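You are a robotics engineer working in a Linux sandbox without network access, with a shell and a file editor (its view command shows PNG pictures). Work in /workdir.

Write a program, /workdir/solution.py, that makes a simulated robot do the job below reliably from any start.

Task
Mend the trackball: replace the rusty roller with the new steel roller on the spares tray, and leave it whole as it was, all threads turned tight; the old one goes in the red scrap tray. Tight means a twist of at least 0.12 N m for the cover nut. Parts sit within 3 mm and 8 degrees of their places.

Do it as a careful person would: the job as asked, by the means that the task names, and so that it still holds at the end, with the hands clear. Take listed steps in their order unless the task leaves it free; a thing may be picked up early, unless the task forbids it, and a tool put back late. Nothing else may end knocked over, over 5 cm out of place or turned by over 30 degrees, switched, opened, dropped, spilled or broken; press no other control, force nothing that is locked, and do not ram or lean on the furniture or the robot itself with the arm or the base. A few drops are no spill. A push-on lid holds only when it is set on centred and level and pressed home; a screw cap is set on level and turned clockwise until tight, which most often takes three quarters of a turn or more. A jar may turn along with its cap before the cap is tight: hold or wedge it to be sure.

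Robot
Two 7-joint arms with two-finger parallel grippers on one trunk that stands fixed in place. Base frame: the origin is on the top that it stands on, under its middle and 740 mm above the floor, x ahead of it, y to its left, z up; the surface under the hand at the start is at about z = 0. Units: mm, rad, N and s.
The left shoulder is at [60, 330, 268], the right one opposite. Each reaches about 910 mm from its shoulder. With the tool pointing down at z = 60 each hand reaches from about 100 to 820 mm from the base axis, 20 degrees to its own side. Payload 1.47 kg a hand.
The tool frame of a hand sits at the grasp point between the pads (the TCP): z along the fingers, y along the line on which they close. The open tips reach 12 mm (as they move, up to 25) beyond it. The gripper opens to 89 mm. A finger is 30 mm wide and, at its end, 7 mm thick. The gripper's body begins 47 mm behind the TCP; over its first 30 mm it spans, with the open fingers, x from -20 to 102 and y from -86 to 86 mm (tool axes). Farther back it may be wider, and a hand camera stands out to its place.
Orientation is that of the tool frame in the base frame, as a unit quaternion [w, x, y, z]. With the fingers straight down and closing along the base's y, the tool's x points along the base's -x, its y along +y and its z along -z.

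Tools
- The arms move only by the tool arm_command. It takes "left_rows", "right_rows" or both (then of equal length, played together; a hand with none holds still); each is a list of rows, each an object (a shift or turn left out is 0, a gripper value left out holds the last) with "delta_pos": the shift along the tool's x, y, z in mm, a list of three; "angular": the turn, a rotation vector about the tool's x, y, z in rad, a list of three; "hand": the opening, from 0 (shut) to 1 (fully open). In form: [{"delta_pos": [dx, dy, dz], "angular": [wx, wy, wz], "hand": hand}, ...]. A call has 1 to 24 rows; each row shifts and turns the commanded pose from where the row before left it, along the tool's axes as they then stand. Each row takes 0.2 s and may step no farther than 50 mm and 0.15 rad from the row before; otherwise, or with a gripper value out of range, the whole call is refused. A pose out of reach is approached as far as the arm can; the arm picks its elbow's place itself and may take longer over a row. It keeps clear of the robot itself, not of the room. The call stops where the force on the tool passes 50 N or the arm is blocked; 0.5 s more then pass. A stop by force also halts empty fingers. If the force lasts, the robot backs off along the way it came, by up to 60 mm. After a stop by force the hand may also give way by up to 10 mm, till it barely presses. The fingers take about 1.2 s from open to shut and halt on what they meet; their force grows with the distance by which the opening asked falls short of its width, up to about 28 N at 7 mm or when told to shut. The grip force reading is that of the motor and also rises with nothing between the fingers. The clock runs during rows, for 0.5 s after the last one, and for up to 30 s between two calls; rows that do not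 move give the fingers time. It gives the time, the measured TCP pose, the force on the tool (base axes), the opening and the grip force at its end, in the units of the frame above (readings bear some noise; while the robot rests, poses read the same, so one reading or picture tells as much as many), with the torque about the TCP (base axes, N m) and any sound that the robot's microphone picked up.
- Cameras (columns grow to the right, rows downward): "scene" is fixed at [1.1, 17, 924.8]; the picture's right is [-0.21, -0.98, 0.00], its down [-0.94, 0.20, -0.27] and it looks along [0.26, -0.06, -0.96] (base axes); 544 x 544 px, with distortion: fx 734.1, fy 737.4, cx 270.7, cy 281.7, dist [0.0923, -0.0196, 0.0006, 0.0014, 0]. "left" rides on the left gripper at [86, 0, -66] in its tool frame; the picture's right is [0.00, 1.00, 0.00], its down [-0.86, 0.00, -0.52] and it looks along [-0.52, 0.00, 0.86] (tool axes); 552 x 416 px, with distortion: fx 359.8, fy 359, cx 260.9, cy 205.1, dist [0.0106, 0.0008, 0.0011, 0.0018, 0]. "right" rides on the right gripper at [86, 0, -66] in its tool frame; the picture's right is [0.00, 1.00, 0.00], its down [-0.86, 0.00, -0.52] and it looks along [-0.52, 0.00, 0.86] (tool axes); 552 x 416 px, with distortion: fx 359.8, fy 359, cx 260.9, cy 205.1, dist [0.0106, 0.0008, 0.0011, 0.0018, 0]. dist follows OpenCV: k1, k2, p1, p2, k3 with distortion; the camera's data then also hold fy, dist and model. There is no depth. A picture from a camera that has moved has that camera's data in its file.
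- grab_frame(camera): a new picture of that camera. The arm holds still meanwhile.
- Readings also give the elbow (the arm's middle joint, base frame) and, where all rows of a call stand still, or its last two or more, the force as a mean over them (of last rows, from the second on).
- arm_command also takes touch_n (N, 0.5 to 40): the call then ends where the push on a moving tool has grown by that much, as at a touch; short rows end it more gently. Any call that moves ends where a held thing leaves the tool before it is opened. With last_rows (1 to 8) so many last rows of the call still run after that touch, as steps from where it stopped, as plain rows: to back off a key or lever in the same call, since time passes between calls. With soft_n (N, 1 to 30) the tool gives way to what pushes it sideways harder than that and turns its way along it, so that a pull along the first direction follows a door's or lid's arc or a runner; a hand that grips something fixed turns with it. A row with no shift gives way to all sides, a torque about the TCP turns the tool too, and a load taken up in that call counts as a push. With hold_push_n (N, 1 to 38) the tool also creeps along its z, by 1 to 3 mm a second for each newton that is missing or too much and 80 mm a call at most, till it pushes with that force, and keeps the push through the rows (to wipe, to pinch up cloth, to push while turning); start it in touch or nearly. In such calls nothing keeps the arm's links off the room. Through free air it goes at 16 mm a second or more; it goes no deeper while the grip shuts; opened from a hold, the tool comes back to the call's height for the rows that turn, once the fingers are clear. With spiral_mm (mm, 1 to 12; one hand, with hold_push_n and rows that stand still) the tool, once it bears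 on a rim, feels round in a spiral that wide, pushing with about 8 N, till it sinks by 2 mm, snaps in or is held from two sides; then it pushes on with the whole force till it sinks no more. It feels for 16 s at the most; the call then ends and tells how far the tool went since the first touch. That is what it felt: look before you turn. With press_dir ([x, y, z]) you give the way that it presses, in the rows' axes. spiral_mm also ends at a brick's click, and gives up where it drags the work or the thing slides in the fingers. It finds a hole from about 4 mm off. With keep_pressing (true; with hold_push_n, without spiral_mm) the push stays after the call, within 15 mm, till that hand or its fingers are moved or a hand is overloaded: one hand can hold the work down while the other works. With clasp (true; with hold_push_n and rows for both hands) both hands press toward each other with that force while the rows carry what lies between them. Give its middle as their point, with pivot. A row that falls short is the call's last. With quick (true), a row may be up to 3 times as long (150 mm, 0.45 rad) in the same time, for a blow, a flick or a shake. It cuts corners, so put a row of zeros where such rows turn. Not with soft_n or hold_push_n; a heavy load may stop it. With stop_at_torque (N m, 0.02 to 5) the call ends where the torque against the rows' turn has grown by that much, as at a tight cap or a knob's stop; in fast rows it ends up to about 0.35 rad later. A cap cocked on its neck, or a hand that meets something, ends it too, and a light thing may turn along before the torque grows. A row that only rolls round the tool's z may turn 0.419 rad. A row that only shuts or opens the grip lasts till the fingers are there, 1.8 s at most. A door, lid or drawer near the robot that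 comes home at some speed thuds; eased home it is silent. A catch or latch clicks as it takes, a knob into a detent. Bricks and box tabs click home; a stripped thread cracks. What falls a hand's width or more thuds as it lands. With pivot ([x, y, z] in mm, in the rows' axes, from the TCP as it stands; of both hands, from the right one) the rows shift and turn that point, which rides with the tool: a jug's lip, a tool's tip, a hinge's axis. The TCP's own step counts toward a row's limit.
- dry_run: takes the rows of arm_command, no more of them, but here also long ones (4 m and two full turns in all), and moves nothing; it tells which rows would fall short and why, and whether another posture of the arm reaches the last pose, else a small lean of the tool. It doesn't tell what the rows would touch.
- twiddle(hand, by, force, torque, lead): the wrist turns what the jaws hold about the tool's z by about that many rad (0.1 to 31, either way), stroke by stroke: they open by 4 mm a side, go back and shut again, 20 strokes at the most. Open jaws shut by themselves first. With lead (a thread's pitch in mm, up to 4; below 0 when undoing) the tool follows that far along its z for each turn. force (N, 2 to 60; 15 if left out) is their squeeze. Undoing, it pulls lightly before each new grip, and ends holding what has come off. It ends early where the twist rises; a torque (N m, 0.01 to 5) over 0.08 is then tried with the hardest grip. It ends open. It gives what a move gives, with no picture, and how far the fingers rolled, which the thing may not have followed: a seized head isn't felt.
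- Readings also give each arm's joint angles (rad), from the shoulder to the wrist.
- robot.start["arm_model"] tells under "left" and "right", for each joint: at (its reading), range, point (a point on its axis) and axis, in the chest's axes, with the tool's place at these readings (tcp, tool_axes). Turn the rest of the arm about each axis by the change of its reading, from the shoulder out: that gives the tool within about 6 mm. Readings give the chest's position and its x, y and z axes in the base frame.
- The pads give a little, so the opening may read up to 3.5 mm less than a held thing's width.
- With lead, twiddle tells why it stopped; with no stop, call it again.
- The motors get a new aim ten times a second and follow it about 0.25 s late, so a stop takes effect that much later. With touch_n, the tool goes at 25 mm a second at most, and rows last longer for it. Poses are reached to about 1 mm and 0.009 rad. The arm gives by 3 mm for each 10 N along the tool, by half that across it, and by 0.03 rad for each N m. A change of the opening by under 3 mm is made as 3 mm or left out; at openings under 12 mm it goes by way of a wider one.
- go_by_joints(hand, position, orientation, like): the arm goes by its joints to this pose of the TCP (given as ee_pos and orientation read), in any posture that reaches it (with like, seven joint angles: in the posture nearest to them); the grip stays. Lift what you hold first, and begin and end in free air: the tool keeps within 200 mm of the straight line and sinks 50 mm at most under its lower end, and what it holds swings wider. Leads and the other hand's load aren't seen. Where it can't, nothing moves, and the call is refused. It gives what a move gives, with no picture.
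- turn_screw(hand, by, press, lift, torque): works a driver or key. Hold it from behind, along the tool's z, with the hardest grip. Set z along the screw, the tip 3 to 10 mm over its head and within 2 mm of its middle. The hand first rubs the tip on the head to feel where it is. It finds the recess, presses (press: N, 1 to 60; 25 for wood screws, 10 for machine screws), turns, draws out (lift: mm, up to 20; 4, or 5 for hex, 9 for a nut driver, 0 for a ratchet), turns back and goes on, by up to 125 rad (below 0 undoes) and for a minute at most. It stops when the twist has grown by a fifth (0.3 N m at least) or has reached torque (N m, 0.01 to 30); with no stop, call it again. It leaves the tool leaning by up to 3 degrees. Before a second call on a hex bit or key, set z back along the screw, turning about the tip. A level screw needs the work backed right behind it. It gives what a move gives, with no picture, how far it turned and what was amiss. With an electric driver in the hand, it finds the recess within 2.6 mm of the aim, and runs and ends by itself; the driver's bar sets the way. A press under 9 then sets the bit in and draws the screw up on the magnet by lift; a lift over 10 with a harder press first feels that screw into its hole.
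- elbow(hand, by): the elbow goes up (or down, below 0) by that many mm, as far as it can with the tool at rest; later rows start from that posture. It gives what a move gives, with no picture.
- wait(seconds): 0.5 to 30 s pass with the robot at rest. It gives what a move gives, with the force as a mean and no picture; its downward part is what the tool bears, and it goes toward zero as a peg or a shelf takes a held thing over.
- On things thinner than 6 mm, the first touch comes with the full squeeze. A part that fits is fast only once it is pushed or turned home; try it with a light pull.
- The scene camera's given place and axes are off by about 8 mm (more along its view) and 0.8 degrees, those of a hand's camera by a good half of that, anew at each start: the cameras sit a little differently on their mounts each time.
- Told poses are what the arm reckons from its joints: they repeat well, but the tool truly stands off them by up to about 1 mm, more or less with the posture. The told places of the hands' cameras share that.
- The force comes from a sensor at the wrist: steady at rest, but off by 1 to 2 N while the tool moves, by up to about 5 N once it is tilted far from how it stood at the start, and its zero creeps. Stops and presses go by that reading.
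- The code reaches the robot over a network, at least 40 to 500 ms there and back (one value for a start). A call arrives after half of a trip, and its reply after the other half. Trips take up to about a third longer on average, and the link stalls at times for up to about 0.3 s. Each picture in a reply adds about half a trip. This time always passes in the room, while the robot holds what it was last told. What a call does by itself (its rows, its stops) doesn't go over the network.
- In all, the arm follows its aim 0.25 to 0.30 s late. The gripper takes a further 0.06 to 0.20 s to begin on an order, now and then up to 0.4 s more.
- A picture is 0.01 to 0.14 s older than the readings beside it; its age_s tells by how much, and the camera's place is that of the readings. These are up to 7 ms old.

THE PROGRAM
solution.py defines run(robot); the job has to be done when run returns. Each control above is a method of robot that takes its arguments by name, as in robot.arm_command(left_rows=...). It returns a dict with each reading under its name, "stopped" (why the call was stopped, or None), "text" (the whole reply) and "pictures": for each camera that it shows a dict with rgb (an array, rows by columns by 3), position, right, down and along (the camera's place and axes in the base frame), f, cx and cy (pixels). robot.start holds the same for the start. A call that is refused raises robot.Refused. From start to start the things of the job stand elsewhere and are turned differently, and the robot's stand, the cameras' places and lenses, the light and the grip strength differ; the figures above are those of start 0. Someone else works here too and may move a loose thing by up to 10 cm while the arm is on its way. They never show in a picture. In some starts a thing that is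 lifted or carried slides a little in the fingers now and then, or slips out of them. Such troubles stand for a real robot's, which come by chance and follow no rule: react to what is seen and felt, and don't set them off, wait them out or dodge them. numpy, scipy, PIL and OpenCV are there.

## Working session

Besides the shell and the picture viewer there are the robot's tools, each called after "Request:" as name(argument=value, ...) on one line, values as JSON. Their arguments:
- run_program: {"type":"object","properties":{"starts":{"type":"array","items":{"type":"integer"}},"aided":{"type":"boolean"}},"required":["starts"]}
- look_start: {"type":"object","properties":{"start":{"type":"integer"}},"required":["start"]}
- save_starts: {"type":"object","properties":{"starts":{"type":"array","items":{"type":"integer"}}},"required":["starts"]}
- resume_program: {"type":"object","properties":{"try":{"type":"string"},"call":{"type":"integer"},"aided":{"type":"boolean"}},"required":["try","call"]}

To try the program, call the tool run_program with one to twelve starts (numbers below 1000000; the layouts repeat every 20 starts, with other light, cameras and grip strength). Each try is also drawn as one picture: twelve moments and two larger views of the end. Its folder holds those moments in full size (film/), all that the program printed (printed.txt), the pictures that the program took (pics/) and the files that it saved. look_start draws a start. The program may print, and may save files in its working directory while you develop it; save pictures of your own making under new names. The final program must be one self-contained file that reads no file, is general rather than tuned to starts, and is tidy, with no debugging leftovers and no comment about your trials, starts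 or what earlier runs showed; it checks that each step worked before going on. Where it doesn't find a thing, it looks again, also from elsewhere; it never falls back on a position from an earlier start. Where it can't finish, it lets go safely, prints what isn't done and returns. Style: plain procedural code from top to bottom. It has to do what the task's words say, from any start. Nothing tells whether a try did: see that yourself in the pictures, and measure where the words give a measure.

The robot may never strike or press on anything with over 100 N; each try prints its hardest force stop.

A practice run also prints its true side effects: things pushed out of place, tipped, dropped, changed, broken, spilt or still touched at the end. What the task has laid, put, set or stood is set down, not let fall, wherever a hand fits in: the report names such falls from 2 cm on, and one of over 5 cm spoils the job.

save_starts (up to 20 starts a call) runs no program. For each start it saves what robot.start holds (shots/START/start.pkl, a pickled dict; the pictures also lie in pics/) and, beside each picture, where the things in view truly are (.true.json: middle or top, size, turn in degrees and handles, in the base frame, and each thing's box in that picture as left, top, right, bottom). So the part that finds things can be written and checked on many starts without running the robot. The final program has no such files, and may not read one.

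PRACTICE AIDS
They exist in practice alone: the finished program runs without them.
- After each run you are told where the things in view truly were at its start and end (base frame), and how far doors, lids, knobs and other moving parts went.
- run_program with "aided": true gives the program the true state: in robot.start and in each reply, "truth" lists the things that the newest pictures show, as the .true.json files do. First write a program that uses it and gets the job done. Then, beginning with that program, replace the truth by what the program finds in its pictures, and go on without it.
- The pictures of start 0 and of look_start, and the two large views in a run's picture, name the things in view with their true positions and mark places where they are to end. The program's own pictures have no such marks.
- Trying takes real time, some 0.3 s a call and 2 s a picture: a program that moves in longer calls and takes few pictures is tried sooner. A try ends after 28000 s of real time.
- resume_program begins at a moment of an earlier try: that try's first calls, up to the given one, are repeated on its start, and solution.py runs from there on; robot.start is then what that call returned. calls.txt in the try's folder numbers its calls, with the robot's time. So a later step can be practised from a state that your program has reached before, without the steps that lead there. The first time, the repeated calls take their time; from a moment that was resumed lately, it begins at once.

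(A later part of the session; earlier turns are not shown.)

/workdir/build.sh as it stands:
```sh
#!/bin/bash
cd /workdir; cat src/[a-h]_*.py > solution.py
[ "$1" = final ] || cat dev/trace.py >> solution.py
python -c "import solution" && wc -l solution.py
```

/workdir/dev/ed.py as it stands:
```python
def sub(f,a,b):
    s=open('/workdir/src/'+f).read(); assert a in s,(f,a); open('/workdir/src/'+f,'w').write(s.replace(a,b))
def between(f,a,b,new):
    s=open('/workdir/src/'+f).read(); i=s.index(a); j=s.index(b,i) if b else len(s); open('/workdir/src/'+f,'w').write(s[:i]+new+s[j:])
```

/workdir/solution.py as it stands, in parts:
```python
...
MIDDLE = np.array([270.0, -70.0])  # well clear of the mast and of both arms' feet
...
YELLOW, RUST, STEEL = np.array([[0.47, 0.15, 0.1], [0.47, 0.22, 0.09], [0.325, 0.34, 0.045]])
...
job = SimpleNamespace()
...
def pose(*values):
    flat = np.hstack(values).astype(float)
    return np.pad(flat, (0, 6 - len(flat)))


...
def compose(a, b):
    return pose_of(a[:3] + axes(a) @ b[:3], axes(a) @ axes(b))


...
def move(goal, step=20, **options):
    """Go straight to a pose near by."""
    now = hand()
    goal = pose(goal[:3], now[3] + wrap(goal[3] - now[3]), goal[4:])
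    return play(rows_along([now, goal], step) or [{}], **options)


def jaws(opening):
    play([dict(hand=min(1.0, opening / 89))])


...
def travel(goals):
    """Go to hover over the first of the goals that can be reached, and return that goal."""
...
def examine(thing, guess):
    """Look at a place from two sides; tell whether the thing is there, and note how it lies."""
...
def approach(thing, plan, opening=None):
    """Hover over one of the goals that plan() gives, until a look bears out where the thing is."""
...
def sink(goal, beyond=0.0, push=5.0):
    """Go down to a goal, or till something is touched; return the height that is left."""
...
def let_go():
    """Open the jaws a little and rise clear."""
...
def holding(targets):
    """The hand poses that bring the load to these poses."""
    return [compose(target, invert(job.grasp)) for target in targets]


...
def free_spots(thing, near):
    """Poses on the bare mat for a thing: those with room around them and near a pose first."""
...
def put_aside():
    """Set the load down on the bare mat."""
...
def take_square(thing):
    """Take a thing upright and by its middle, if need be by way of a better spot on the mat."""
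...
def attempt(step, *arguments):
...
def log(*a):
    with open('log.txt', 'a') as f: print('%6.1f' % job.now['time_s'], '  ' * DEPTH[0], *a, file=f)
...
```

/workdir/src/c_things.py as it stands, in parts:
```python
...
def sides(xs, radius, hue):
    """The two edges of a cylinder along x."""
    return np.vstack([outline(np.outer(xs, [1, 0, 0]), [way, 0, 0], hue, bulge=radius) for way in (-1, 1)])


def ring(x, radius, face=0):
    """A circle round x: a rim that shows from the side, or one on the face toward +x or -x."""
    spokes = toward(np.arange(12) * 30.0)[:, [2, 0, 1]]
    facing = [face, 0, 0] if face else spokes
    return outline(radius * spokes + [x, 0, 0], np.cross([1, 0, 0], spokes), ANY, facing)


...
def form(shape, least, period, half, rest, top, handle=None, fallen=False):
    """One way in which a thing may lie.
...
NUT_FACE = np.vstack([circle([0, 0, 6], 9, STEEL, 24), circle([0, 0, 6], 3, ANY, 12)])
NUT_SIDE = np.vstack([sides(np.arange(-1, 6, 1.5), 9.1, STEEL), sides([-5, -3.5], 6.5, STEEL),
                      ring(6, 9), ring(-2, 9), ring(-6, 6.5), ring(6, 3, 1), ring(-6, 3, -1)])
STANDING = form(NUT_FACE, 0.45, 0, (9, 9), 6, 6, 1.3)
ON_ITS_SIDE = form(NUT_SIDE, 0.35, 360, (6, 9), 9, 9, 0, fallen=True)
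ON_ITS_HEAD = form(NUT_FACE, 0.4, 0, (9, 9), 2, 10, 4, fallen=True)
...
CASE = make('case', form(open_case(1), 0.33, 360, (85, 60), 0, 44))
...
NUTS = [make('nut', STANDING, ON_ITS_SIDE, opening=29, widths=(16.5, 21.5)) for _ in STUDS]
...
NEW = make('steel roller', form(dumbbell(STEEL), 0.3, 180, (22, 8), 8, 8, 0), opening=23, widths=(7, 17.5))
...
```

```bash
cd /workdir && cat > /tmp/e2.py <<'EOF'
exec(open('/workdir/dev/ed.py').read())
between('c_things.py','NUT_SIDE =','STANDING =','''NUT_SIDE = np.vstack([sides(np.linspace(-2, 5, 5), 9.4, STEEL), sides([-5, -4], 6.2, STEEL),
                      ring(6, 9.4), ring(-3, 9.4), ring(-6, 6.2), ring(6, 3, 1), ring(-6, 3, -1)])
''')
sub('c_things.py','form(NUT_SIDE, 0.35, 360, (6, 9), 9, 9, 0, fallen=True)','form(NUT_SIDE, 0.3, 360, (6, 9), 9, 9, -1, fallen=True)')
EOF
python /tmp/e2.py; cat > dev/drill.py <<'EOF'


# ================================================================ drills
RNG = np.random.default_rng(int(time.time()))
def drop_nut(nut, k):
    take_square(nut)
    goal = travel(holding(free_spots(nut, pose(MIDDLE + [70, 0], 0, 40))[:600]))
    move(pose(goal[:2], 95, goal[3], [0, -20, -45][k]))
    jaws(30)
    log('DROPPED', k)
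    job.held, nut.sure, nut.pose = None, False, pose(goal[:2], 6)
def repark(nut):
    take_square(nut); put_aside()
_tco = take_cover_off
DONE = set()
def take_cover_off():
    if 'nut' not in DONE:
        DONE.add('nut')
        for k in range(3):
            if not (attempt(drop_nut, NUTS[1], k) and attempt(repark, NUTS[1])): log('DRILL FAILED'); break
    _tco()
def perch(off):
    take_square(NEW)
    goal = approach(CASE, lambda: holding(compose(compose(CASE.pose, job.seat), pose(off, 0, 0, yaw)) for yaw in (0, 180)))
    sink(goal, 0, 2); let_go(); log('PERCHED', off)
    NEW.sure = False
_pbi = put_ball_in
def put_ball_in():
    if 'roller' not in DONE:
        DONE.add('roller')
        for off in (RNG.uniform(1.5, 3), -RNG.uniform(2.5, 5)):
            if not (attempt(perch, off) and attempt(fit_new_roller)): log('DRILL FAILED'); break
            examine(NEW, NEW.pose); NEW.pose = compose(CASE.pose, job.seat)
    _pbi()
EOF
./build.sh && cat dev/drill.py >> solution.py
```

```text
1285 solution.py
```

Request:
run_program(starts=[1,2,4,5,6,7,8,10,11,17,19,16], aided=true)

```text
start 1: the program ran to its end; ended at 3190 s after 1853 calls; force stops 0; side effects: none; picture: runs/023_start1/film.png
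truly, at the start (base frame, mm): trackball case middle [218.0, -97.0, 22.0], turned -98.0 degrees; steel roller middle [391.0, -211.0, 8.0], turned -105.0 degrees; ball middle [218.0, -97.0, 41.0], turned -98.0 degrees; trackball cover middle [218.0, -97.0, 46.0], turned -98.0 degrees; cover nut middle [228.0, -30.0, 44.0], turned -98.0 degrees; cover nut middle [208.0, -164.0, 44.0], turned -98.0 degrees; red scrap tray top [388.0, 94.0, 4.0], turned 88.0 degrees; leaflet middle [560.0, -81.0, 133.0], turned -90.0 degrees; scrap tray middle [388.0, 94.0, 12.0], turned -92.0 degrees; spares tray middle [260.0, -380.0, 8.0], turned -73.0 degrees
truly, at the end (base frame, mm): trackball case middle [217.0, -99.0, 22.0], turned -99.0 degrees; ball middle [217.0, -99.0, 41.0], turned -98.0 degrees; trackball cover middle [218.0, -99.0, 46.0], turned 81.0 degrees; cover nut middle [207.0, -167.0, 44.0], turned -175.0 degrees; cover nut middle [227.0, -32.0, 44.0], turned -73.0 degrees; rusty roller middle [388.0, 97.0, 12.0], turned 87.0 degrees; red scrap tray top [388.0, 94.0, 4.0], turned 88.0 degrees; spares tray middle [260.0, -380.0, 8.0], turned -73.0 degrees; scrap tray middle [388.0, 94.0, 12.0], turned -92.0 degrees; leaflet middle [560.0, -81.0, 133.0], turned -90.0 degrees
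repark: the nut cannot be gripped squarely
repark: the nut cannot be gripped squarely
repark: the nut cannot be gripped squarely
repark: the nut cannot be gripped squarely
repark: the nut cannot be gripped squarely
repark: the nut cannot be gripped squarely
perch: the grip on the steel roller missed
perch: the grip on the steel roller missed
perch: the grip on the steel roller missed
fit_new_roller: the steel roller does not go down into its cradle
put_nut_on: the nut cannot be gripped squarely
put_nut_on: the nut cannot be gripped squarely
The trackball is mended.

start 2: the program ran to its end; ended at 2364 s after 1372 calls; force stops 0; side effects: none; picture: runs/023_start2/film.png
truly, at the start (base frame, mm): trackball case middle [278.0, -134.0, 22.0], turned -40.0 degrees; steel roller middle [356.0, -302.0, 8.0], turned 65.0 degrees; ball middle [278.0, -134.0, 41.0], turned -40.0 degrees; trackball cover middle [278.0, -134.0, 46.0], turned -40.0 degrees; cover nut middle [226.0, -90.0, 44.0], turned -40.0 degrees; cover nut middle [329.0, -177.0, 44.0], turned -40.0 degrees; red scrap tray top [363.0, 119.0, 4.0], turned 74.0 degrees; leaflet middle [556.0, -125.0, 133.0], turned -95.0 degrees; scrap tray middle [363.0, 119.0, 12.0], turned -106.0 degrees; spares tray middle [241.0, -371.0, 8.0], turned -103.0 degrees
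truly, at the end (base frame, mm): trackball case middle [277.0, -134.0, 22.0], turned -40.0 degrees; steel roller middle [284.0, -120.0, 16.0], turned -119.0 degrees; steel roller middle [254.0, -130.0, 22.0], turned 80.0 degrees; steel roller middle [285.0, -156.0, 22.0], turned -160.0 degrees; ball middle [380.0, -69.0, 25.0], turned -40.0 degrees; trackball cover middle [211.0, 70.0, 12.0], turned -56.0 degrees; cover nut middle [320.0, -41.0, 6.0], turned -82.0 degrees; cover nut middle [380.0, -210.0, 6.0], turned -61.0 degrees; rusty roller middle [359.0, 121.0, 12.0], turned 74.0 degrees; red scrap tray top [363.0, 119.0, 4.0], turned 74.0 degrees; leaflet middle [556.0, -125.0, 133.0], turned -95.0 degrees; scrap tray middle [363.0, 119.0, 12.0], turned -106.0 degrees; spares tray middle [241.0, -371.0, 8.0], turned -103.0 degrees
repark: the grip on the nut missed
repark: the nut cannot be gripped squarely
repark: the nut cannot be gripped squarely
repark: the nut cannot be gripped squarely
repark: the nut cannot be gripped squarely
repark: the nut cannot be gripped squarely
fit_new_roller: the grip on the steel roller missed
fit_new_roller: the grip on the steel roller missed
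fit_new_roller: the grip on the steel roller missed
fit_new_roller: the grip on the steel roller missed
fit_new_roller: the grip on the steel roller missed
fit_new_roller: the grip on the steel roller missed
put_ball_in: the ball does not go into its place
put_ball_in: the ball does not go into its place
put_ball_in: the ball does not go into its place
put_ball_in: the ball does not go into its place
put_ball_in: the ball does not go into its place
put_ball_in: the ball does not go into its place
Not done: put ball in, put cover on, put nut on, put nut on, put trackball back

start 4: the program ran to its end; ended at 1685 s after 884 calls; force stops 0; side effects: none; picture: runs/023_start4/film.png
truly, at the start (base frame, mm): trackball case middle [171.0, -20.0, 22.0], turned -89.0 degrees; steel roller middle [306.0, 24.0, 8.0], turned -8.0 degrees; ball middle [171.0, -20.0, 41.0], turned -89.0 degrees; trackball cover middle [171.0, -20.0, 46.0], turned -89.0 degrees; cover nut middle [170.0, 48.0, 44.0], turned -89.0 degrees; cover nut middle [172.0, -88.0, 44.0], turned -89.0 degrees; red scrap tray top [347.0, 129.0, 4.0], turned 120.0 degrees; scrap tray middle [347.0, 129.0, 12.0], turned -60.0 degrees; leaflet middle [553.0, -59.0, 133.0], turned -94.0 degrees; spares tray middle [239.0, -323.0, 8.0], turned -91.0 degrees
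truly, at the end (base frame, mm): trackball case middle [170.0, -14.0, 22.0], turned -90.0 degrees; steel roller middle [193.0, -14.0, 22.0], turned 91.0 degrees; steel roller middle [158.0, 6.0, 22.0], turned 30.0 degrees; steel roller middle [158.0, -34.0, 22.0], turned 150.0 degrees; ball middle [170.0, -14.0, 41.0], turned -89.0 degrees; trackball cover middle [310.0, -99.0, 12.0], turned -90.0 degrees; cover nut middle [211.0, -139.0, 6.0], turned 1.0 degrees; rusty roller middle [347.0, 132.0, 12.0], turned 123.0 degrees; red scrap tray top [339.0, 143.0, 4.0], turned 123.0 degrees; leaflet middle [553.0, -59.0, 133.0], turned -94.0 degrees; spares tray middle [239.0, -321.0, 8.0], turned -91.0 degrees; scrap tray middle [339.0, 143.0, 12.0], turned -57.0 degrees
repark: the arm was stopped on its way
repark: the arm was stopped on its way
repark: the arm was stopped on its way
repark: the arm was stopped on its way
repark: the arm was stopped on its way
repark: the arm was stopped on its way
perch: the grip on the steel roller missed
perch: the grip on the steel roller missed
perch: the grip on the steel roller missed
fit_new_roller: the steel roller does not go down into its cradle
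put_cover_on: there is no way for the arm to get there
put_cover_on: there is no way for the arm to get there
put_cover_on: there is no way for the arm to get there
put_cover_on: there is no way for the arm to get there
put_cover_on: there is no way for the arm to get there
put_cover_on: there is no way for the arm to get there
Not done: put cover on, put nut on, put nut on, put trackball back

start 5: the program ran to its end; ended at 2588 s after 1470 calls; force stops 0; side effects: none; picture: runs/023_start5/film.png
truly, at the start (base frame, mm): trackball case middle [314.0, -99.0, 22.0], turned -125.0 degrees; steel roller middle [342.0, -308.0, 15.0], turned 39.0 degrees; ball middle [314.0, -99.0, 41.0], turned -125.0 degrees; trackball cover middle [314.0, -99.0, 46.0], turned -125.0 degrees; cover nut middle [352.0, -43.0, 44.0], turned -125.0 degrees; cover nut middle [275.0, -155.0, 44.0], turned -125.0 degrees; red scrap tray top [373.0, 94.0, 4.0], turned 73.0 degrees; scrap tray middle [373.0, 94.0, 12.0], turned -107.0 degrees; leaflet middle [559.0, -95.0, 133.0], turned -91.0 degrees; spares tray middle [272.0, -339.0, 8.0], turned -93.0 degrees
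truly, at the end (base frame, mm): trackball case middle [313.0, -100.0, 22.0], turned -124.0 degrees; steel roller middle [321.0, -98.0, 16.0], turned 145.0 degrees; steel roller middle [315.0, -76.0, 22.0], turned -4.0 degrees; steel roller middle [293.0, -110.0, 22.0], turned 116.0 degrees; ball middle [391.0, -228.0, 25.0], turned -124.0 degrees; trackball cover middle [201.0, 1.0, 12.0], turned -124.0 degrees; cover nut middle [457.0, 8.0, 8.0], turned 41.0 degrees; cover nut middle [400.0, -161.0, 6.0], turned -49.0 degrees; rusty roller middle [374.0, 87.0, 12.0], turned -105.0 degrees; red scrap tray top [373.0, 94.0, 4.0], turned 73.0 degrees; spares tray middle [272.0, -339.0, 8.0], turned -93.0 degrees; leaflet middle [559.0, -95.0, 133.0], turned -91.0 degrees; scrap tray middle [373.0, 94.0, 12.0], turned -107.0 degrees
repark: the nut cannot be gripped squarely
repark: the nut cannot be gripped squarely
repark: the nut cannot be gripped squarely
repark: the nut cannot be gripped squarely
repark: the arm was stopped on its way
repark: there is no way for the arm to get there
perch: the grip on the steel roller missed
perch: the grip on the steel roller missed
perch: the grip on the steel roller missed
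perch: the grip on the steel roller missed
fit_new_roller: the grip on the steel roller missed
fit_new_roller: the grip on the steel roller missed
fit_new_roller: the grip on the steel roller missed
fit_new_roller: the grip on the steel roller missed
fit_new_roller: the grip on the steel roller missed
fit_new_roller: the grip on the steel roller missed
put_ball_in: the ball does not go into its place
put_ball_in: the ball does not go into its place
put_ball_in: the ball does not go into its place
put_ball_in: the ball does not go into its place
put_ball_in: the ball does not go into its place
put_ball_in: the ball does not go into its place
Not done: put ball in, put cover on, put nut on, put nut on, put trackball back

start 6: the program ran to its end; ended at 3673 s after 2070 calls; force stops 0; side effects: none; picture: runs/023_start6/film.png
truly, at the start (base frame, mm): trackball case middle [161.0, -51.0, 22.0], turned -65.0 degrees; steel roller middle [356.0, -107.0, 8.0], turned 156.0 degrees; ball middle [161.0, -51.0, 41.0], turned -65.0 degrees; trackball cover middle [161.0, -51.0, 46.0], turned -65.0 degrees; cover nut middle [133.0, 11.0, 44.0], turned -65.0 degrees; cover nut middle [190.0, -113.0, 44.0], turned -65.0 degrees; red scrap tray top [380.0, 104.0, 4.0], turned 94.0 degrees; scrap tray middle [380.0, 104.0, 12.0], turned -86.0 degrees; leaflet middle [558.0, -105.0, 133.0], turned -95.0 degrees; spares tray middle [292.0, -363.0, 8.0], turned -60.0 degrees
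truly, at the end (base frame, mm): trackball case middle [163.0, -52.0, 22.0], turned -66.0 degrees; ball middle [163.0, -52.0, 41.0], turned -66.0 degrees; trackball cover middle [163.0, -52.0, 46.0], turned 114.0 degrees; cover nut middle [285.0, -70.0, 6.0], turned 152.0 degrees; cover nut middle [135.0, 10.0, 44.0], turned 79.0 degrees; rusty roller middle [380.0, 107.0, 12.0], turned 94.0 degrees; red scrap tray top [380.0, 104.0, 4.0], turned 94.0 degrees; scrap tray middle [380.0, 104.0, 12.0], turned -86.0 degrees; leaflet middle [558.0, -105.0, 133.0], turned -95.0 degrees; spares tray middle [292.0, -363.0, 8.0], turned -60.0 degrees
repark: the nut cannot be gripped squarely
repark: the nut cannot be gripped squarely
repark: the nut cannot be gripped squarely
repark: the nut cannot be gripped squarely
repark: the nut cannot be gripped squarely
repark: the nut cannot be gripped squarely
put_nut_on: the nut cannot be gripped squarely
put_nut_on: the nut cannot be gripped squarely
put_nut_on: the nut cannot be gripped squarely
put_nut_on: the nut cannot be gripped squarely
put_nut_on: the nut cannot be gripped squarely
put_nut_on: the nut cannot be gripped squarely
Not done: put nut on, put trackball back

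start 7: the program ran to its end; ended at 2332 s after 1471 calls; force stops 0; side effects: tb rusty was dropped, not set down; picture: runs/023_start7/film.png
truly, at the start (base frame, mm): trackball case middle [188.0, -103.0, 22.0], turned -63.0 degrees; steel roller middle [346.0, -201.0, 8.0], turned 122.0 degrees; ball middle [188.0, -103.0, 41.0], turned -63.0 degrees; trackball cover middle [188.0, -103.0, 46.0], turned -63.0 degrees; cover nut middle [157.0, -43.0, 44.0], turned -63.0 degrees; cover nut middle [219.0, -163.0, 44.0], turned -63.0 degrees; red scrap tray top [313.0, 107.0, 4.0], turned 90.0 degrees; leaflet middle [488.0, -85.0, 133.0], turned -89.0 degrees; spares tray middle [228.0, -353.0, 8.0], turned -101.0 degrees; scrap tray middle [313.0, 107.0, 12.0], turned -90.0 degrees
truly, at the end (base frame, mm): trackball case middle [188.0, -104.0, 22.0], turned -63.0 degrees; steel roller middle [223.0, -97.0, 16.0], turned 12.0 degrees; steel roller middle [168.0, -92.0, 22.0], turned 57.0 degrees; steel roller middle [187.0, -127.0, 22.0], turned 177.0 degrees; ball middle [185.0, -106.0, 43.0], turned 18.0 degrees; trackball cover middle [179.0, 130.0, 12.0], turned -93.0 degrees; cover nut middle [286.0, -41.0, 6.0], turned -7.0 degrees; cover nut middle [270.0, -210.0, 6.0], turned -8.0 degrees; rusty roller middle [309.0, 107.0, 12.0], turned 122.0 degrees; red scrap tray top [313.0, 107.0, 4.0], turned 90.0 degrees; scrap tray middle [313.0, 107.0, 12.0], turned -90.0 degrees; spares tray middle [228.0, -353.0, 8.0], turned -101.0 degrees; leaflet middle [488.0, -85.0, 133.0], turned -89.0 degrees
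repark: the nut cannot be gripped squarely
repark: the nut cannot be gripped squarely
repark: the nut cannot be gripped squarely
repark: the nut cannot be gripped squarely
repark: the nut cannot be gripped squarely
repark: the nut cannot be gripped squarely
fit_new_roller: the grip on the steel roller missed
fit_new_roller: the grip on the steel roller missed
fit_new_roller: the grip on the steel roller missed
fit_new_roller: the grip on the steel roller missed
fit_new_roller: the grip on the steel roller missed
fit_new_roller: the grip on the steel roller missed
put_ball_in: the ball does not lie as it should
put_ball_in: the ball does not lie as it should
put_ball_in: the ball does not lie as it should
put_ball_in: the ball does not lie as it should
put_ball_in: the ball does not lie as it should
put_ball_in: the ball does not lie as it should
Not done: put ball in, put cover on, put nut on, put nut on, put trackball back

start 8: the program ran to its end; ended at 2818 s after 1680 calls; force stops 0; side effects: none; picture: runs/023_start8/film.png
truly, at the start (base frame, mm): trackball case middle [155.0, -106.0, 22.0], turned -77.0 degrees; steel roller middle [366.0, -159.0, 8.0], turned -35.0 degrees; ball middle [155.0, -106.0, 41.0], turned -77.0 degrees; trackball cover middle [155.0, -106.0, 46.0], turned -77.0 degrees; cover nut middle [139.0, -40.0, 44.0], turned -77.0 degrees; cover nut middle [170.0, -172.0, 44.0], turned -77.0 degrees; red scrap tray top [368.0, 79.0, 4.0], turned 83.0 degrees; leaflet middle [539.0, -145.0, 133.0], turned -92.0 degrees; spares tray middle [269.0, -369.0, 8.0], turned -82.0 degrees; scrap tray middle [368.0, 79.0, 12.0], turned -97.0 degrees
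truly, at the end (base frame, mm): trackball case middle [155.0, -109.0, 22.0], turned -78.0 degrees; steel roller middle [177.0, -104.0, 22.0], turned -78.0 degrees; ball middle [155.0, -109.0, 41.0], turned -77.0 degrees; trackball cover middle [155.0, -109.0, 46.0], turned 101.0 degrees; cover nut middle [169.0, -175.0, 44.0], turned 4.0 degrees; cover nut middle [141.0, -42.0, 44.0], turned 81.0 degrees; rusty roller middle [366.0, 76.0, 12.0], turned 113.0 degrees; red scrap tray top [368.0, 79.0, 4.0], turned 83.0 degrees; scrap tray middle [368.0, 79.0, 12.0], turned -97.0 degrees; spares tray middle [269.0, -369.0, 8.0], turned -82.0 degrees; leaflet middle [539.0, -145.0, 133.0], turned -92.0 degrees
repark: the nut cannot be gripped squarely
repark: the nut cannot be gripped squarely
repark: the nut cannot be gripped squarely
repark: the nut cannot be gripped squarely
repark: the nut cannot be gripped squarely
repark: the nut cannot be gripped squarely
perch: the grip on the steel roller missed
perch: the grip on the steel roller missed
perch: the grip on the steel roller missed
fit_new_roller: the steel roller does not go down into its cradle
The trackball is mended.

start 10: the program ran to its end; ended at 1919 s after 999 calls; force stops 0; side effects: none; picture: runs/023_start10/film.png
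truly, at the start (base frame, mm): trackball case middle [307.0, -36.0, 22.0], turned -102.0 degrees; steel roller middle [159.0, -108.0, 8.0], turned 71.0 degrees; ball middle [307.0, -36.0, 41.0], turned -102.0 degrees; trackball cover middle [307.0, -36.0, 46.0], turned -102.0 degrees; cover nut middle [320.0, 30.0, 44.0], turned -102.0 degrees; cover nut middle [293.0, -103.0, 44.0], turned -102.0 degrees; red scrap tray top [394.0, 163.0, 4.0], turned 88.0 degrees; leaflet middle [565.0, -41.0, 133.0], turned -88.0 degrees; scrap tray middle [394.0, 163.0, 12.0], turned -92.0 degrees; spares tray middle [296.0, -284.0, 8.0], turned -108.0 degrees
truly, at the end (base frame, mm): trackball case middle [289.0, 13.0, 22.0], turned -97.0 degrees; steel roller middle [159.0, -108.0, 8.0], turned 71.0 degrees; trackball cover middle [290.0, 12.0, 46.0], turned -97.0 degrees; cover nut middle [396.0, -190.0, 9.0], turned -71.0 degrees; cover nut middle [390.0, -139.0, 6.0], turned -1.0 degrees; red scrap tray top [394.0, 163.0, 4.0], turned 88.0 degrees; spares tray middle [301.0, -286.0, 8.0], turned -109.0 degrees; leaflet middle [565.0, -41.0, 133.0], turned -88.0 degrees
repark: the nut cannot be gripped squarely
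repark: the nut cannot be gripped squarely
repark: the nut cannot be gripped squarely
repark: the nut cannot be gripped squarely
repark: the nut cannot be gripped squarely
repark: there is no room to put the nut down
take_cover_off: the arm was stopped on its way
take_cover_off: there is no room to put the nut down
take_cover_off: the arm was stopped on its way
take_cover_off: the arm was stopped on its way
take_cover_off: the arm was stopped on its way
take_cover_off: the arm was stopped on its way
empty_hand: the arm was stopped on its way
empty_hand: the arm was stopped on its way
empty_hand: the arm was stopped on its way
empty_hand: the arm was stopped on its way
empty_hand: the arm was stopped on its way
empty_hand: the arm was stopped on its way
Not done: take cover off, take ball out, find rusty roller, scrap old roller, fit new roller, put ball in, put cover on, put nut on, put nut on, put trackball back

start 11: the program ran to its end; ended at 1965 s after 1172 calls; force stops 0; side effects: none; picture: runs/023_start11/film.png
truly, at the start (base frame, mm): trackball case middle [191.0, 77.0, 22.0], turned -34.0 degrees; steel roller middle [238.0, -107.0, 8.0], turned -137.0 degrees; ball middle [191.0, 77.0, 41.0], turned -34.0 degrees; trackball cover middle [191.0, 77.0, 46.0], turned -34.0 degrees; cover nut middle [135.0, 115.0, 44.0], turned -34.0 degrees; cover nut middle [247.0, 38.0, 44.0], turned -34.0 degrees; red scrap tray top [373.0, 175.0, 4.0], turned 88.0 degrees; leaflet middle [552.0, -22.0, 133.0], turned -94.0 degrees; scrap tray middle [373.0, 175.0, 12.0], turned -92.0 degrees; spares tray middle [265.0, -284.0, 8.0], turned -94.0 degrees
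truly, at the end (base frame, mm): trackball case middle [196.0, 84.0, 22.0], turned -36.0 degrees; steel roller middle [215.0, 119.0, 16.0], turned -57.0 degrees; steel roller middle [173.0, 86.0, 22.0], turned 84.0 degrees; steel roller middle [206.0, 63.0, 22.0], turned -156.0 degrees; ball middle [198.0, 86.0, 40.0], turned -96.0 degrees; trackball cover middle [329.0, -49.0, 12.0], turned -34.0 degrees; cover nut middle [289.0, -153.0, 6.0], turned 23.0 degrees; cover nut middle [350.0, 70.0, 6.0], turned 63.0 degrees; rusty roller middle [373.0, 174.0, 12.0], turned 87.0 degrees; red scrap tray top [373.0, 175.0, 4.0], turned 88.0 degrees; leaflet middle [552.0, -22.0, 133.0], turned -94.0 degrees; scrap tray middle [373.0, 175.0, 12.0], turned -92.0 degrees; spares tray middle [265.0, -285.0, 8.0], turned -94.0 degrees
repark: the arm was stopped on its way
repark: the nut cannot be gripped squarely
repark: the arm was stopped on its way
repark: the nut cannot be gripped squarely
repark: the arm was stopped on its way
repark: the nut cannot be gripped squarely
fit_new_roller: the grip on the steel roller missed
fit_new_roller: the grip on the steel roller missed
fit_new_roller: the grip on the steel roller missed
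fit_new_roller: the grip on the steel roller missed
fit_new_roller: the grip on the steel roller missed
fit_new_roller: the grip on the steel roller missed
put_ball_in: the case is not where it was
put_cover_on: there is no way for the arm to get there
put_cover_on: there is no way for the arm to get there
put_cover_on: there is no way for the arm to get there
put_cover_on: there is no way for the arm to get there
put_cover_on: there is no way for the arm to get there
put_cover_on: there is no way for the arm to get there
Not done: put cover on, put nut on, put nut on, put trackball back

start 17: the program ran to its end; ended at 3401 s after 1827 calls; force stops 0; side effects: none; picture: runs/023_start17/film.png
truly, at the start (base frame, mm): trackball case middle [193.0, -116.0, 22.0], turned -123.0 degrees; steel roller middle [331.0, -195.0, 8.0], turned -174.0 degrees; ball middle [193.0, -116.0, 41.0], turned -123.0 degrees; trackball cover middle [193.0, -116.0, 46.0], turned -123.0 degrees; cover nut middle [230.0, -59.0, 44.0], turned -123.0 degrees; cover nut middle [156.0, -173.0, 44.0], turned -123.0 degrees; red scrap tray top [382.0, 46.0, 4.0], turned 107.0 degrees; leaflet middle [571.0, -137.0, 133.0], turned -91.0 degrees; scrap tray middle [382.0, 46.0, 12.0], turned -73.0 degrees; spares tray middle [306.0, -354.0, 8.0], turned -88.0 degrees
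truly, at the end (base frame, mm): trackball case middle [203.0, -82.0, 22.0], turned -123.0 degrees; steel roller middle [221.0, -105.0, 25.0], turned -123.0 degrees; steel roller middle [203.0, -59.0, 22.0], turned -3.0 degrees; steel roller middle [182.0, -93.0, 22.0], turned 117.0 degrees; ball middle [204.0, -83.0, 40.0], turned -133.0 degrees; trackball cover middle [370.0, -180.0, 12.0], turned -3.0 degrees; cover nut middle [341.0, -44.0, 9.0], turned -46.0 degrees; cover nut middle [260.0, -189.0, 6.0], turned -75.0 degrees; rusty roller middle [382.0, 45.0, 12.0], turned -73.0 degrees; red scrap tray top [382.0, 46.0, 4.0], turned 107.0 degrees; leaflet middle [571.0, -137.0, 133.0], turned -91.0 degrees; spares tray middle [306.0, -354.0, 8.0], turned -88.0 degrees; scrap tray middle [382.0, 46.0, 12.0], turned -73.0 degrees
repark: the nut cannot be gripped squarely
repark: the nut cannot be gripped squarely
repark: the nut slipped out
repark: the nut cannot be gripped squarely
repark: the nut cannot be gripped squarely
repark: the arm was stopped on its way
perch: the steel roller is nowhere to be seen
perch: the steel roller is nowhere to be seen
perch: the steel roller is nowhere to be seen
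perch: the steel roller is nowhere to be seen
perch: the steel roller is nowhere to be seen
perch: the steel roller is nowhere to be seen
put_ball_in: the ball does not lie as it should
put_cover_on: the cover does not go into its place
put_cover_on: the cover does not go into its place
put_cover_on: the cover does not go into its place
put_cover_on: the cover does not go into its place
put_cover_on: the cover does not go into its place
put_cover_on: the cover does not go into its place
Not done: put cover on, put nut on, put nut on, put trackball back

start 19: the program ran to its end; ended at 1575 s after 936 calls; force stops 0; side effects: none; picture: runs/023_start19/film.png
truly, at the start (base frame, mm): trackball case middle [219.0, -92.0, 22.0], turned -86.0 degrees; steel roller middle [173.0, -239.0, 8.0], turned -48.0 degrees; ball middle [219.0, -92.0, 41.0], turned -86.0 degrees; trackball cover middle [219.0, -92.0, 46.0], turned -86.0 degrees; cover nut middle [215.0, -24.0, 44.0], turned -86.0 degrees; cover nut middle [224.0, -160.0, 44.0], turned -86.0 degrees; red scrap tray top [357.0, 51.0, 4.0], turned 88.0 degrees; leaflet middle [552.0, -84.0, 133.0], turned -87.0 degrees; scrap tray middle [357.0, 51.0, 12.0], turned -92.0 degrees; spares tray middle [278.0, -365.0, 8.0], turned -91.0 degrees
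truly, at the end (base frame, mm): 
repark: there is no way for the arm to get there
repark: there is no way for the arm to get there
repark: there is no way for the arm to get there
repark: there is no way for the arm to get there
repark: there is no way for the arm to get there
repark: there is no way for the arm to get there
perch: the grip on the steel roller missed
perch: the grip on the steel roller missed
perch: the grip on the steel roller missed
fit_new_roller: the grip on the steel roller missed
fit_new_roller: the grip on the steel roller missed
fit_new_roller: the grip on the steel roller missed
fit_new_roller: the grip on the steel roller missed
fit_new_roller: the grip on the steel roller missed
fit_new_roller: the grip on the steel roller missed
put_ball_in: the ball does not go into its place
put_ball_in: the ball does not go into its place
put_ball_in: the ball does not go into its place
put_ball_in: the ball does not go into its place
put_ball_in: the ball does not go into its place
put_ball_in: the ball does not go into its place
Not done: put ball in, put cover on, put nut on, put nut on, put trackball back

start 16: the program ran to its end; ended at 2070 s after 1280 calls; force stops 0; side effects: none; picture: runs/023_start16/film.png
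truly, at the start (base frame, mm): trackball case middle [302.0, -108.0, 22.0], turned -58.0 degrees; steel roller middle [424.0, -259.0, 8.0], turned 132.0 degrees; ball middle [302.0, -108.0, 41.0], turned -58.0 degrees; trackball cover middle [302.0, -108.0, 46.0], turned -58.0 degrees; cover nut middle [266.0, -51.0, 44.0], turned -58.0 degrees; cover nut middle [339.0, -166.0, 44.0], turned -58.0 degrees; red scrap tray top [348.0, 104.0, 4.0], turned 117.0 degrees; scrap tray middle [348.0, 104.0, 12.0], turned -63.0 degrees; leaflet middle [568.0, -144.0, 133.0], turned -87.0 degrees; spares tray middle [245.0, -370.0, 8.0], turned -83.0 degrees
truly, at the end (base frame, mm): trackball case middle [302.0, -108.0, 22.0], turned -58.0 degrees; steel roller middle [322.0, -96.0, 22.0], turned -58.0 degrees; steel roller middle [281.0, -97.0, 22.0], turned 62.0 degrees; steel roller middle [303.0, -132.0, 22.0], turned -178.0 degrees; ball middle [302.0, -108.0, 41.0], turned -58.0 degrees; trackball cover middle [211.0, 70.0, 12.0], turned -59.0 degrees; cover nut middle [369.0, -220.0, 6.0], turned 30.0 degrees; rusty roller middle [342.0, 114.0, 12.0], turned 125.0 degrees; red scrap tray top [333.0, 125.0, 4.0], turned 125.0 degrees; scrap tray middle [333.0, 125.0, 12.0], turned -55.0 degrees; leaflet middle [568.0, -144.0, 133.0], turned -87.0 degrees
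repark: the nut cannot be gripped squarely
repark: the nut cannot be gripped squarely
repark: the nut cannot be gripped squarely
repark: the nut cannot be gripped squarely
repark: the arm was stopped on its way
repark: the grip on the nut missed
scrap_old_roller: the scrap tray is not where it was
perch: the grip on the steel roller missed
put_cover_on: there is no way for the arm to get there
put_cover_on: the arm was stopped on its way
put_cover_on: there is no way for the arm to get there
put_cover_on: the arm was stopped on its way
put_cover_on: there is no way for the arm to get there
put_cover_on: there is no way for the arm to get there
Not done: put cover on, put nut on, put nut on, put trackball back
```

```bash
cd /workdir; for s in 6 8; do echo == $s; grep -A34 -m1 "DROPPED" runs/023_start$s/log.txt | cut -c1-215; done; grep -h firm_up runs/023_start*/log.txt | cut -c1-200
```

```text
== 6
 383.9  DROPPED 0
 384.8  > find nut (call 240)
 394.5    examine nut v15 True [319.5 -50.4   6. ] -> [321.8 -50.1   6.5  83.3 -79.1  -0. ] fallen ERR [-0.2 -1.1  0.5] yaw 47.3 tilt 0 ['0.74 0.74', '0.55 0.55']
 402.9  sight nut v16 True 0.60 [322.1 -50.1   6.3 104.9 -79.1  -0. ] ERR [ 0.1 -1.1  0.3] yaw 68.9 tilt 0
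 409.4  sink left -0.5 xy [ 0.8 -0.2] [321.8 -49.2  27.2 104.9   0.    0. ] [0.2, 0.2, -0.2]
 410.8  take nut gap 19.9 force 28.0 [ -0.9   0.  -20.6   1.1 -79.3  -1. ]
 410.8  > put_aside (call 255)
 421.9    sink left -2.3 xy [-0.2  1. ] [351.9 -48.5  29.6  39.8   4.3   0.2] [0.1, 0.4, 0.1]
 424.8  > find nut (call 262)
 433.9    examine nut v18 True [350.4 -49.9   9. ] -> [ 349.6  -49.9    5.6  236.2 -102.7    0. ] fallen ERR [-1.4 -0.9 -0.4] yaw 85.2 tilt 0 ['0.72 0.72', '0.56 0.54']
 442.2  sight nut v19 True 0.61 [ 350.1  -50.2    5.6  258.2 -102.7    0. ] ERR [-0.9 -1.2 -0.4] yaw -72.8 tilt 0
 448.7  sink left -0.1 xy [0. 0.] [349.9 -51.2  26.8  78.2   0.    0. ] [0.3, 0.1, -0.5]
 450.3  take nut gap 19.9 force 28.1 [   0.9    0.   -20.9   -0.7  -77.3 -179.3]
 450.3  > put_aside (call 277)
 462.9    sink left -1.3 xy [0.  0.4] [350.5 -51.   30.2 175.  -27.7  -0.2] [-0.4, 0.7, 0.8]
 466.1  > find nut (call 284)
 476.5    examine nut v21 True [339.8 -49.8   9. ] -> [333.9 -49.2   5.2 232.3 -95.1   0. ] fallen ERR [-1.1 -1.2 -0.8] yaw -23.7 tilt 0 ['0.73 0.73', '0.55 0.55']
 484.8  sight nut v22 True 0.60 [333.7 -49.    5.5 234.3 -95.1   0. ] ERR [-1.3 -1.  -0.5] yaw -21.7 tilt 0
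 491.2  sink left -0.1 xy [-0.3  0.1] [333.1 -49.8  26.6  54.3   0.    0. ] [0.1, 0.3, -0.5]
 492.6  take nut gap 19.9 force 28.3 [  0.9   0.  -21.2   5.1 -84.8 174.9]
 492.6  > put_aside (call 299)
 505.4    sink left -1.4 xy [-0.4 -0.3] [348.2 -50.5  29.8 175.  -20.2   0.5] [-0.5, 0.5, 0.6]
 508.3  > find nut (call 306)
 518.7    examine nut v24 True [339.7 -50.2   9. ] -> [334.1 -50.8   5.  364.6 -83.1  -0. ] fallen ERR [-0.9 -0.8 -1. ] yaw -12.4 tilt 0 ['0.76 0.76', '0.54 0.54']
 525.4  sight nut v25 True 0.51 [334.2 -51.    5.3 369.1 -83.1  -0. ] ERR [-0.8 -1.  -0.7] yaw -7.9 tilt 0
 532.0  sink left 0.2 xy [ 1.1 -0.4] [335.2 -50.8  26.2   9.1   0.    0. ] [0.0, 0.3, -0.2]
 533.4  take nut gap 18.7 force 27.7 [ -2.3   0.  -21.1  -2.1 -82.8   2. ]
 533.4  > put_aside (call 321)
 543.8    sink left -2.8 xy [-0.3 -0.4] [353.9 -46.6  29.7  40.    7.8  -0.2] [0.3, 0.2, 0.3]
 546.6  > find nut (call 328)
 556.1    examine nut v27 True [349.7 -50.4   9. ] -> [350.  -50.7   5.  212.3 -93.9  -0. ] fallen ERR [-1.  -0.7 -1. ] yaw -7.7 tilt 0 ['0.76 0.75', '0.57 0.56']
 563.7  sight nut v28 True 0.53 [349.9 -50.4   5.5 197.8 -93.9  -0. ] ERR [-1.1 -0.4 -0.5] yaw -22.2 tilt 0
 570.3  sink left 0.7 xy [-0.   0.7] [348.9 -50.7  26.6  17.8   0.    0. ] [-0.1, 0.3, -0.3]
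 571.9  take nut gap 19.9 force 27.7 [   0.9    0.   -21.8   -1.1  -86.4 -179. ]
 571.9  > put_aside (call 343)
== 8
 405.5  DROPPED 0
 406.4  > find nut (call 258)
 415.5    examine nut v18 True [340.3 -69.8   6. ] -> [342.5 -70.4   5.9 262.3 -92.8   0. ] fallen ERR [ 0.5 -0.4 -0.1] yaw 85.3 tilt 0 ['0.76 0.76', '0.55 0.55']
 423.9  sight nut v19 True 0.58 [342.6 -70.5   5.5 274.6 -92.8   0. ] ERR [ 0.6 -0.5 -0.5] yaw -82.4 tilt 0
 430.4  sink left 0.7 xy [-0.1  0. ] [342.7 -71.4  26.5  94.6   0.    0. ] [0.0, 0.4, 0.0]
 431.7  take nut gap 19.2 force 21.8 [   1.     0.   -21.6   -6.4  -87.  -173.6]
 431.7  > put_aside (call 273)
 446.9    sink left -0.8 xy [0.4 0.6] [340.8 -62.5  29.5 -94.9 -18.   -0.4] [0.2, 0.6, 0.4]
 450.0  > find nut (call 281)
 463.3    examine nut v21 True [340.5 -69.5   9. ] -> [340.4 -71.4   6.1 271.4 -95.3   0. ] fallen ERR [ 0.4 -0.4  0.1] yaw -80.6 tilt 0 ['0.76 0.76', '0.53 0.53']
 472.0  sight nut v22 True 0.60 [340.6 -71.4   6.  286.2 -95.3   0. ] ERR [ 0.6 -0.4  0. ] yaw -65.8 tilt 0
 478.1  sink left 0.1 xy [-0.2  0.3] [340.8 -72.3  27.1 106.2   0.    0. ] [0.0, 0.2, 0.0]
 479.4  take nut gap 20.0 force 22.0 [  0.8   0.  -21.1   1.9 -84.9 177.9]
 479.4  > put_aside (call 297)
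 494.4    sink left -0.8 xy [-0.1  0.1] [340.6 -62.   29.7 -94.9 -20.1   0.1] [0.1, 0.2, 0.7]
 497.8  > find nut (call 305)
 511.3    examine nut v24 True [339.8 -70.    9. ] -> [341.6 -77.8   6.1 115.1 -81.2   0. ] fallen ERR [ 0.6 -0.8  0.1] yaw -39.9 tilt 0 ['0.78 0.78', '0.54 0.54']
 520.9  sight nut v25 True 0.60 [342.  -77.8   4.9 136.6 -81.2   0. ] ERR [ 1.  -0.8 -1.1] yaw -18.4 tilt 0
 527.3  sink left -0.0 xy [0.  0.6] [341.3 -77.1  25.7 136.6   0.    0. ] [0.2, 0.2, -0.1]
 528.6  take nut gap 20.0 force 21.7 [ -1.4   0.  -20.9  -0.4 -81.2   0. ]
 528.6  > put_aside (call 321)
 540.2    sink left -3.1 xy [0.1 0.1] [342.8 -67.6  29.8  40.4   6.2   0. ] [0.0, 0.2, -0.1]
 543.3  > find nut (call 328)
 552.5    examine nut v27 True [340.2 -69.9   9. ] -> [341.2 -70.1   4.9 113.1 -89.1  -0. ] fallen ERR [ 0.2 -0.1 -1.1] yaw 55.1 tilt 0 ['0.76 0.76', '0.54 0.52']
 561.9  sight nut v28 True 0.55 [341.5 -69.9   4.4 126.1 -89.1  -0. ] ERR [ 0.5  0.1 -1.6] yaw 68.1 tilt 0
 568.4  sink left -0.2 xy [0. 0.] [341.  -69.1  25.4 126.1   0.    0. ] [-0.2, 0.4, -0.1]
 569.7  take nut gap 20.0 force 22.0 [ -1.1   0.  -21.  -11.2 -88.9  11.1]
 569.7  > put_aside (call 343)
 581.5    sink left -1.0 xy [-0.3  0. ] [344.6 -66.   29.2  40.1  14.   -0.2] [0.0, 0.1, 0.6]
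 584.9  > find nut (call 350)
 594.3    examine nut v30 True [339.7 -70.1   9. ] -> [339.5 -71.8   6.  203.5 -92.9  -0. ] fallen ERR [-0.5  0.2  0. ] yaw 49.5 tilt 0 ['0.75 0.74', '0.53 0.53']
 601.2  sight nut v31 True 0.56 [339.5 -71.8   6.5 192.1 -92.9  -0. ] ERR [-0.5  0.2  0.5] yaw 38.1 tilt 0
 607.3  sink left 0.8 xy [ 0.5 -0.1] [338.5 -72.   27.5  12.1   0.    0. ] [-0.2, 0.2, 0.1]
 608.7  take nut gap 19.2 force 21.7 [  0.9   0.  -21.7  11.1 -87.3 169.3]
 608.7  > put_aside (call 365)
2519.5    firm_up 0.170 27.7 0.01 [ 8  7  1  1  3 -6  1 -7 -9 -6 17 11 12 20 15 17 12  9  8  4]
3182.3    firm_up 0.150 27.9 0.0 [14  4  8  5  7 -1 -5 -8 -5 -7 10 15 15 13 24 10 14  8  8 -4]
2386.6    firm_up 0.170 27.9 -0.01 [ 6 13  0  8  2 -3  0 -6  0 -5  9 17  9 17  9 13  7  1  3  5]
2590.1    firm_up 0.170 22.2 -0.02 [ 5 12 -1  7  7 -2 -7 -4 -4  9 17  8 18 10  6 17 -2 10  8  1]
2779.2    firm_up 0.150 21.8 -0.01 [ 12  17  12  15   9   9   5   1  -1  -4  -4  -5 -10   2  13  15   6   4   8   6]
```

```bash
cd /workdir && for s in 4 11 16; do echo == $s; grep -A9 -m1 "> put_cover_on" runs/023_start$s/log.txt | cut -c1-235; done; echo == 7; grep -A9 -m1 "> scrap_old" runs/023_start7/log.txt | cut -c1-215; echo; for s in 4 10 11 16 5; do echo == $s; grep -m3 -B1 "CALL" runs/023_start$s/log.txt | cut -c1-330; done
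```

```text
== 4
1414.0  > put_cover_on (call 744)
1414.0    > find case (call 744)
1425.1      examine case v89 True [170.1 -14.8  -0. ] -> [170.4 -14.8   0.  270.5   0.    0. ]  ERR [ 0.4 -0.8  0. ] yaw 0.5 tilt 0 ['0.70 0.70']
1432.5    sight cover v90 True 0.74 [310.2 -99.8 -34.1  89.8  -0.   -0.1] ERR [ 0.1 -0.8 -0.1] yaw -0.2 tilt 0
1440.2    sink left 0.3 xy [-0.3 -0.7] [310.1 -99.8  29.9  -0.2   0.    0. ] [-0.3, 0.0, -0.1]
1442.6    take cover gap 57.1 force 27.6 [ -0.1   0.  -64.2  89.8   0.1   0.2]
1442.6    !! put_cover_on there is no way for the arm to get there
1442.6  > put_aside (call 759)
1453.0    sink left -0.2 xy [-0.1 -0.2] [ 309.8 -100.1   30.2   -0.    -0.2    0.1] [-0.5, -0.5, 0.9]
1458.1  > put_cover_on (call 767)
== 11
1749.9  > put_cover_on (call 1032)
1749.9    > find case (call 1032)
1759.1      examine case v138 True [196.6  84.8   0. ] -> [196.6  84.5  -0.  324.   -0.    0. ]  ERR [ 0.6  0.5 -0. ] yaw 0.0 tilt 0 ['0.73 0.73']
1765.2    sight cover v139 True 0.73 [330.3 -49.6 -34.1 146.   -0.1  -0.2] ERR [ 0.2  0.2 -0.1] yaw -0.0 tilt 0
1771.3    sink left -0.3 xy [-0.2  0.4] [330.2 -49.7  29.9  56.    0.    0. ] [0.2, 0.1, -0.2]
1773.3    take cover gap 57.1 force 24.7 [  0.2   0.  -63.8  89.9  -0.3  -0.5]
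1773.3    !! put_cover_on there is no way for the arm to get there
1773.3  > put_aside (call 1047)
1782.0    sink left -0.4 xy [0.8 0.3] [329.9 -49.5  29.8  56.    0.5  -0.3] [0.0, -0.4, 1.2]
1785.9  > put_cover_on (call 1055)
== 16
1919.1  > put_cover_on (call 1182)
1919.1    > find case (call 1182)
1928.2      examine case v148 True [ 301.5 -108.5    0. ] -> [ 301.6 -108.    -0.   302.3    0.     0. ]  ERR [-0.4 -0.  -0. ] yaw 0.3 tilt 0 ['0.73 0.73']
1934.3    sight cover v149 True 0.70 [209.4  70.7 -33.6 122.2  -0.2  -0.1] ERR [-0.5  0.5  0.4] yaw 0.2 tilt 0
1940.2    sink left -0.3 xy [0.6 0.6] [209.5  70.5  30.4  32.2   0.    0. ] [-0.8, 0.6, 0.1]
1942.3    take cover gap 57.1 force 27.5 [ -0.4   0.  -63.6  90.2  -0.5  -0. ]
1942.3    !! put_cover_on there is no way for the arm to get there
1942.3  > put_aside (call 1197)
1944.8    CALL 1199 stopped in row 6 (right hand): the held thing left the tool; the commanded pose is now the measured one [] False [210.1  70.6  59.3  31.9   0.4  -0.2] [-0.6, 0.4, -0.4] 26.5
1944.8    !! put_aside the arm was stopped on its way
== 7
1683.5  > scrap_old_roller (call 1008)
1689.2    sight rusty roller v118 True 0.46 [208.7 -93.5  22.  -63.4   0.   -0. ] ERR [-0.3  0.5  0. ] yaw -0.4 tilt 0
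1694.5    sink left -0.1 xy [0.  0.1] [208.7 -93.5  43.  116.6   0.    0. ] [0.0, -0.5, -0.8]
1695.8    take rusty roller gap 10.1 force 23.8 [   0.1    0.   -21.  -179.8    0.2    0.1]
1703.1    refit rusty roller v119 0.53 [  0.4  -0.2 -20.9 179.9   0.6   0.1] ERR [ 0.1  0.2 -0.2] yaw -0.4 tilt 0
1703.1    sight scrap tray v119 True 0.66 [313.1 107.   -0.   90.1  -0.   -0. ] ERR [ 0.1  0.  -0. ] yaw 0.1 tilt 0
1709.4    sink left -0.3 xy [0.3 0.4] [313.2 107.2  33.3 -59.8   0.6   0.1] [0.1, -0.7, -0.5]
1723.3    examine rusty roller v121 True [313.1 107.   12.4] -> [309.4 106.6  11.3 122.5  -0.9   0. ]  ERR [ 0.4 -0.4 -0.7] yaw 0.5 tilt 4 ['0.43 0.19']
1726.3  > fit_new_roller (call 1033)
1732.3    sight steel roller v122 True 0.47 [ 345.9 -200.7    7.4  123.3   -1.1    0. ] ERR [-0.1  0.3 -0.6] yaw 1.3 tilt 0

== 4
 657.7  > put_aside (call 313)
 670.7    CALL 316 stopped in row 11 (right hand): the arm was blocked (forearm on something outside); the commanded pose is now the measured one [] False [374.1  15.   85.1  35.  -78.1   5.8] [-2.1, -2.8, 0.5] 19.2
--
 670.7  > put_aside (call 316)
 673.8    CALL 318 stopped in row 4 (right hand): the arm was blocked (forearm on something outside); the commanded pose is now the measured one [] False [373.4  16.2  75.1  36.6 -78.5   3.8] [-2.1, -3.1, 0.5] 19.2
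--
 673.8  > put_aside (call 318)
 676.6    CALL 320 stopped in row 3 (right hand): the arm was blocked (forearm on something outside); the commanded pose is now the measured one [] False [372.6  17.7  75.2  36.2 -78.4   4.5] [-2.2, -2.9, 0.6] 19.2
== 10
1119.0  > put_aside (call 592)
1126.5    CALL 595 None [] True [420.1 -69.7  61.4 -89.9 -36.8   0.3] [-1.5, 1.5, -1.1] 20.0
1127.6    CALL 596 None [] True [420.6 -69.6  61.1 -90.4 -36.8   0.3] [-1.6, 1.6, -0.9] 20.0
1128.6    CALL 597 None [] True [420.5 -69.4  60.  -90.4 -36.8   0.3] [-1.6, 1.7, -0.9] 20.0
== 11
 493.7  > put_aside (call 301)
 495.9    CALL 303 stopped in row 7 (right hand): the held thing left the tool; the commanded pose is now the measured one [] False [ 276.8 -142.4   58.   -54.3    1.3    0.1] [0.1, 0.5, -0.2] 0.0
--
 830.5  > put_aside (call 483)
 832.3    CALL 485 stopped in row 5 (right hand): the held thing left the tool; the commanded pose is now the measured one [] False [ 280.8 -138.9   61.9  105.2    0.4   -0.3] [-0.7, -0.1, -1.2] 0.0
--
1106.1  > put_aside (call 639)
1110.9    CALL 641 stopped in row 19 (right hand): the held thing left the tool; the commanded pose is now the measured one [] False [ 290.4 -144.3   62.2  -62.1  -18.3   -0. ] [0.4, -0.2, -0.3] 0.0
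== 16
1130.8    dry: right hand would fall short: row 7 (row 7: joint 1, 7 at its end (1 is at the shoulder); short by 30.0 mm and 0.0 rad; another posture of the arm reaches the last pose)
1151.4    CALL 664 stopped in row 20 (right hand): the force on the tool changed by as much as was asked; the commanded pose now lies on the row's line, as far along as the tool got [] True [411.2 -88.1  31.3 -94.  -33.5  -0.1] [-0.6, 1.2, 0.7] 20.1
--
1351.4  > put_aside (call 786)
1353.7    CALL 788 stopped in row 6 (right hand): the held thing left the tool; the commanded pose is now the measured one [] False [361.5 -14.3  61.7  -6.3   1.9  -0.2] [-0.3, 0.4, 0.1] 0.0
--
1942.3  > put_aside (call 1197)
1944.8    CALL 1199 stopped in row 6 (right hand): the held thing left the tool; the commanded pose is now the measured one [] False [210.1  70.6  59.3  31.9   0.4  -0.2] [-0.6, 0.4, -0.4] 26.5
== 5
1504.7  > put_aside (call 777)
1509.3    CALL 779 stopped in row 16 (right hand): the held thing left the tool; the commanded pose is now the measured one [] False [406.8  -4.8  62.2 -28.7 -28.5  -0. ] [-0.8, 1.7, -0.1] 0.0
```

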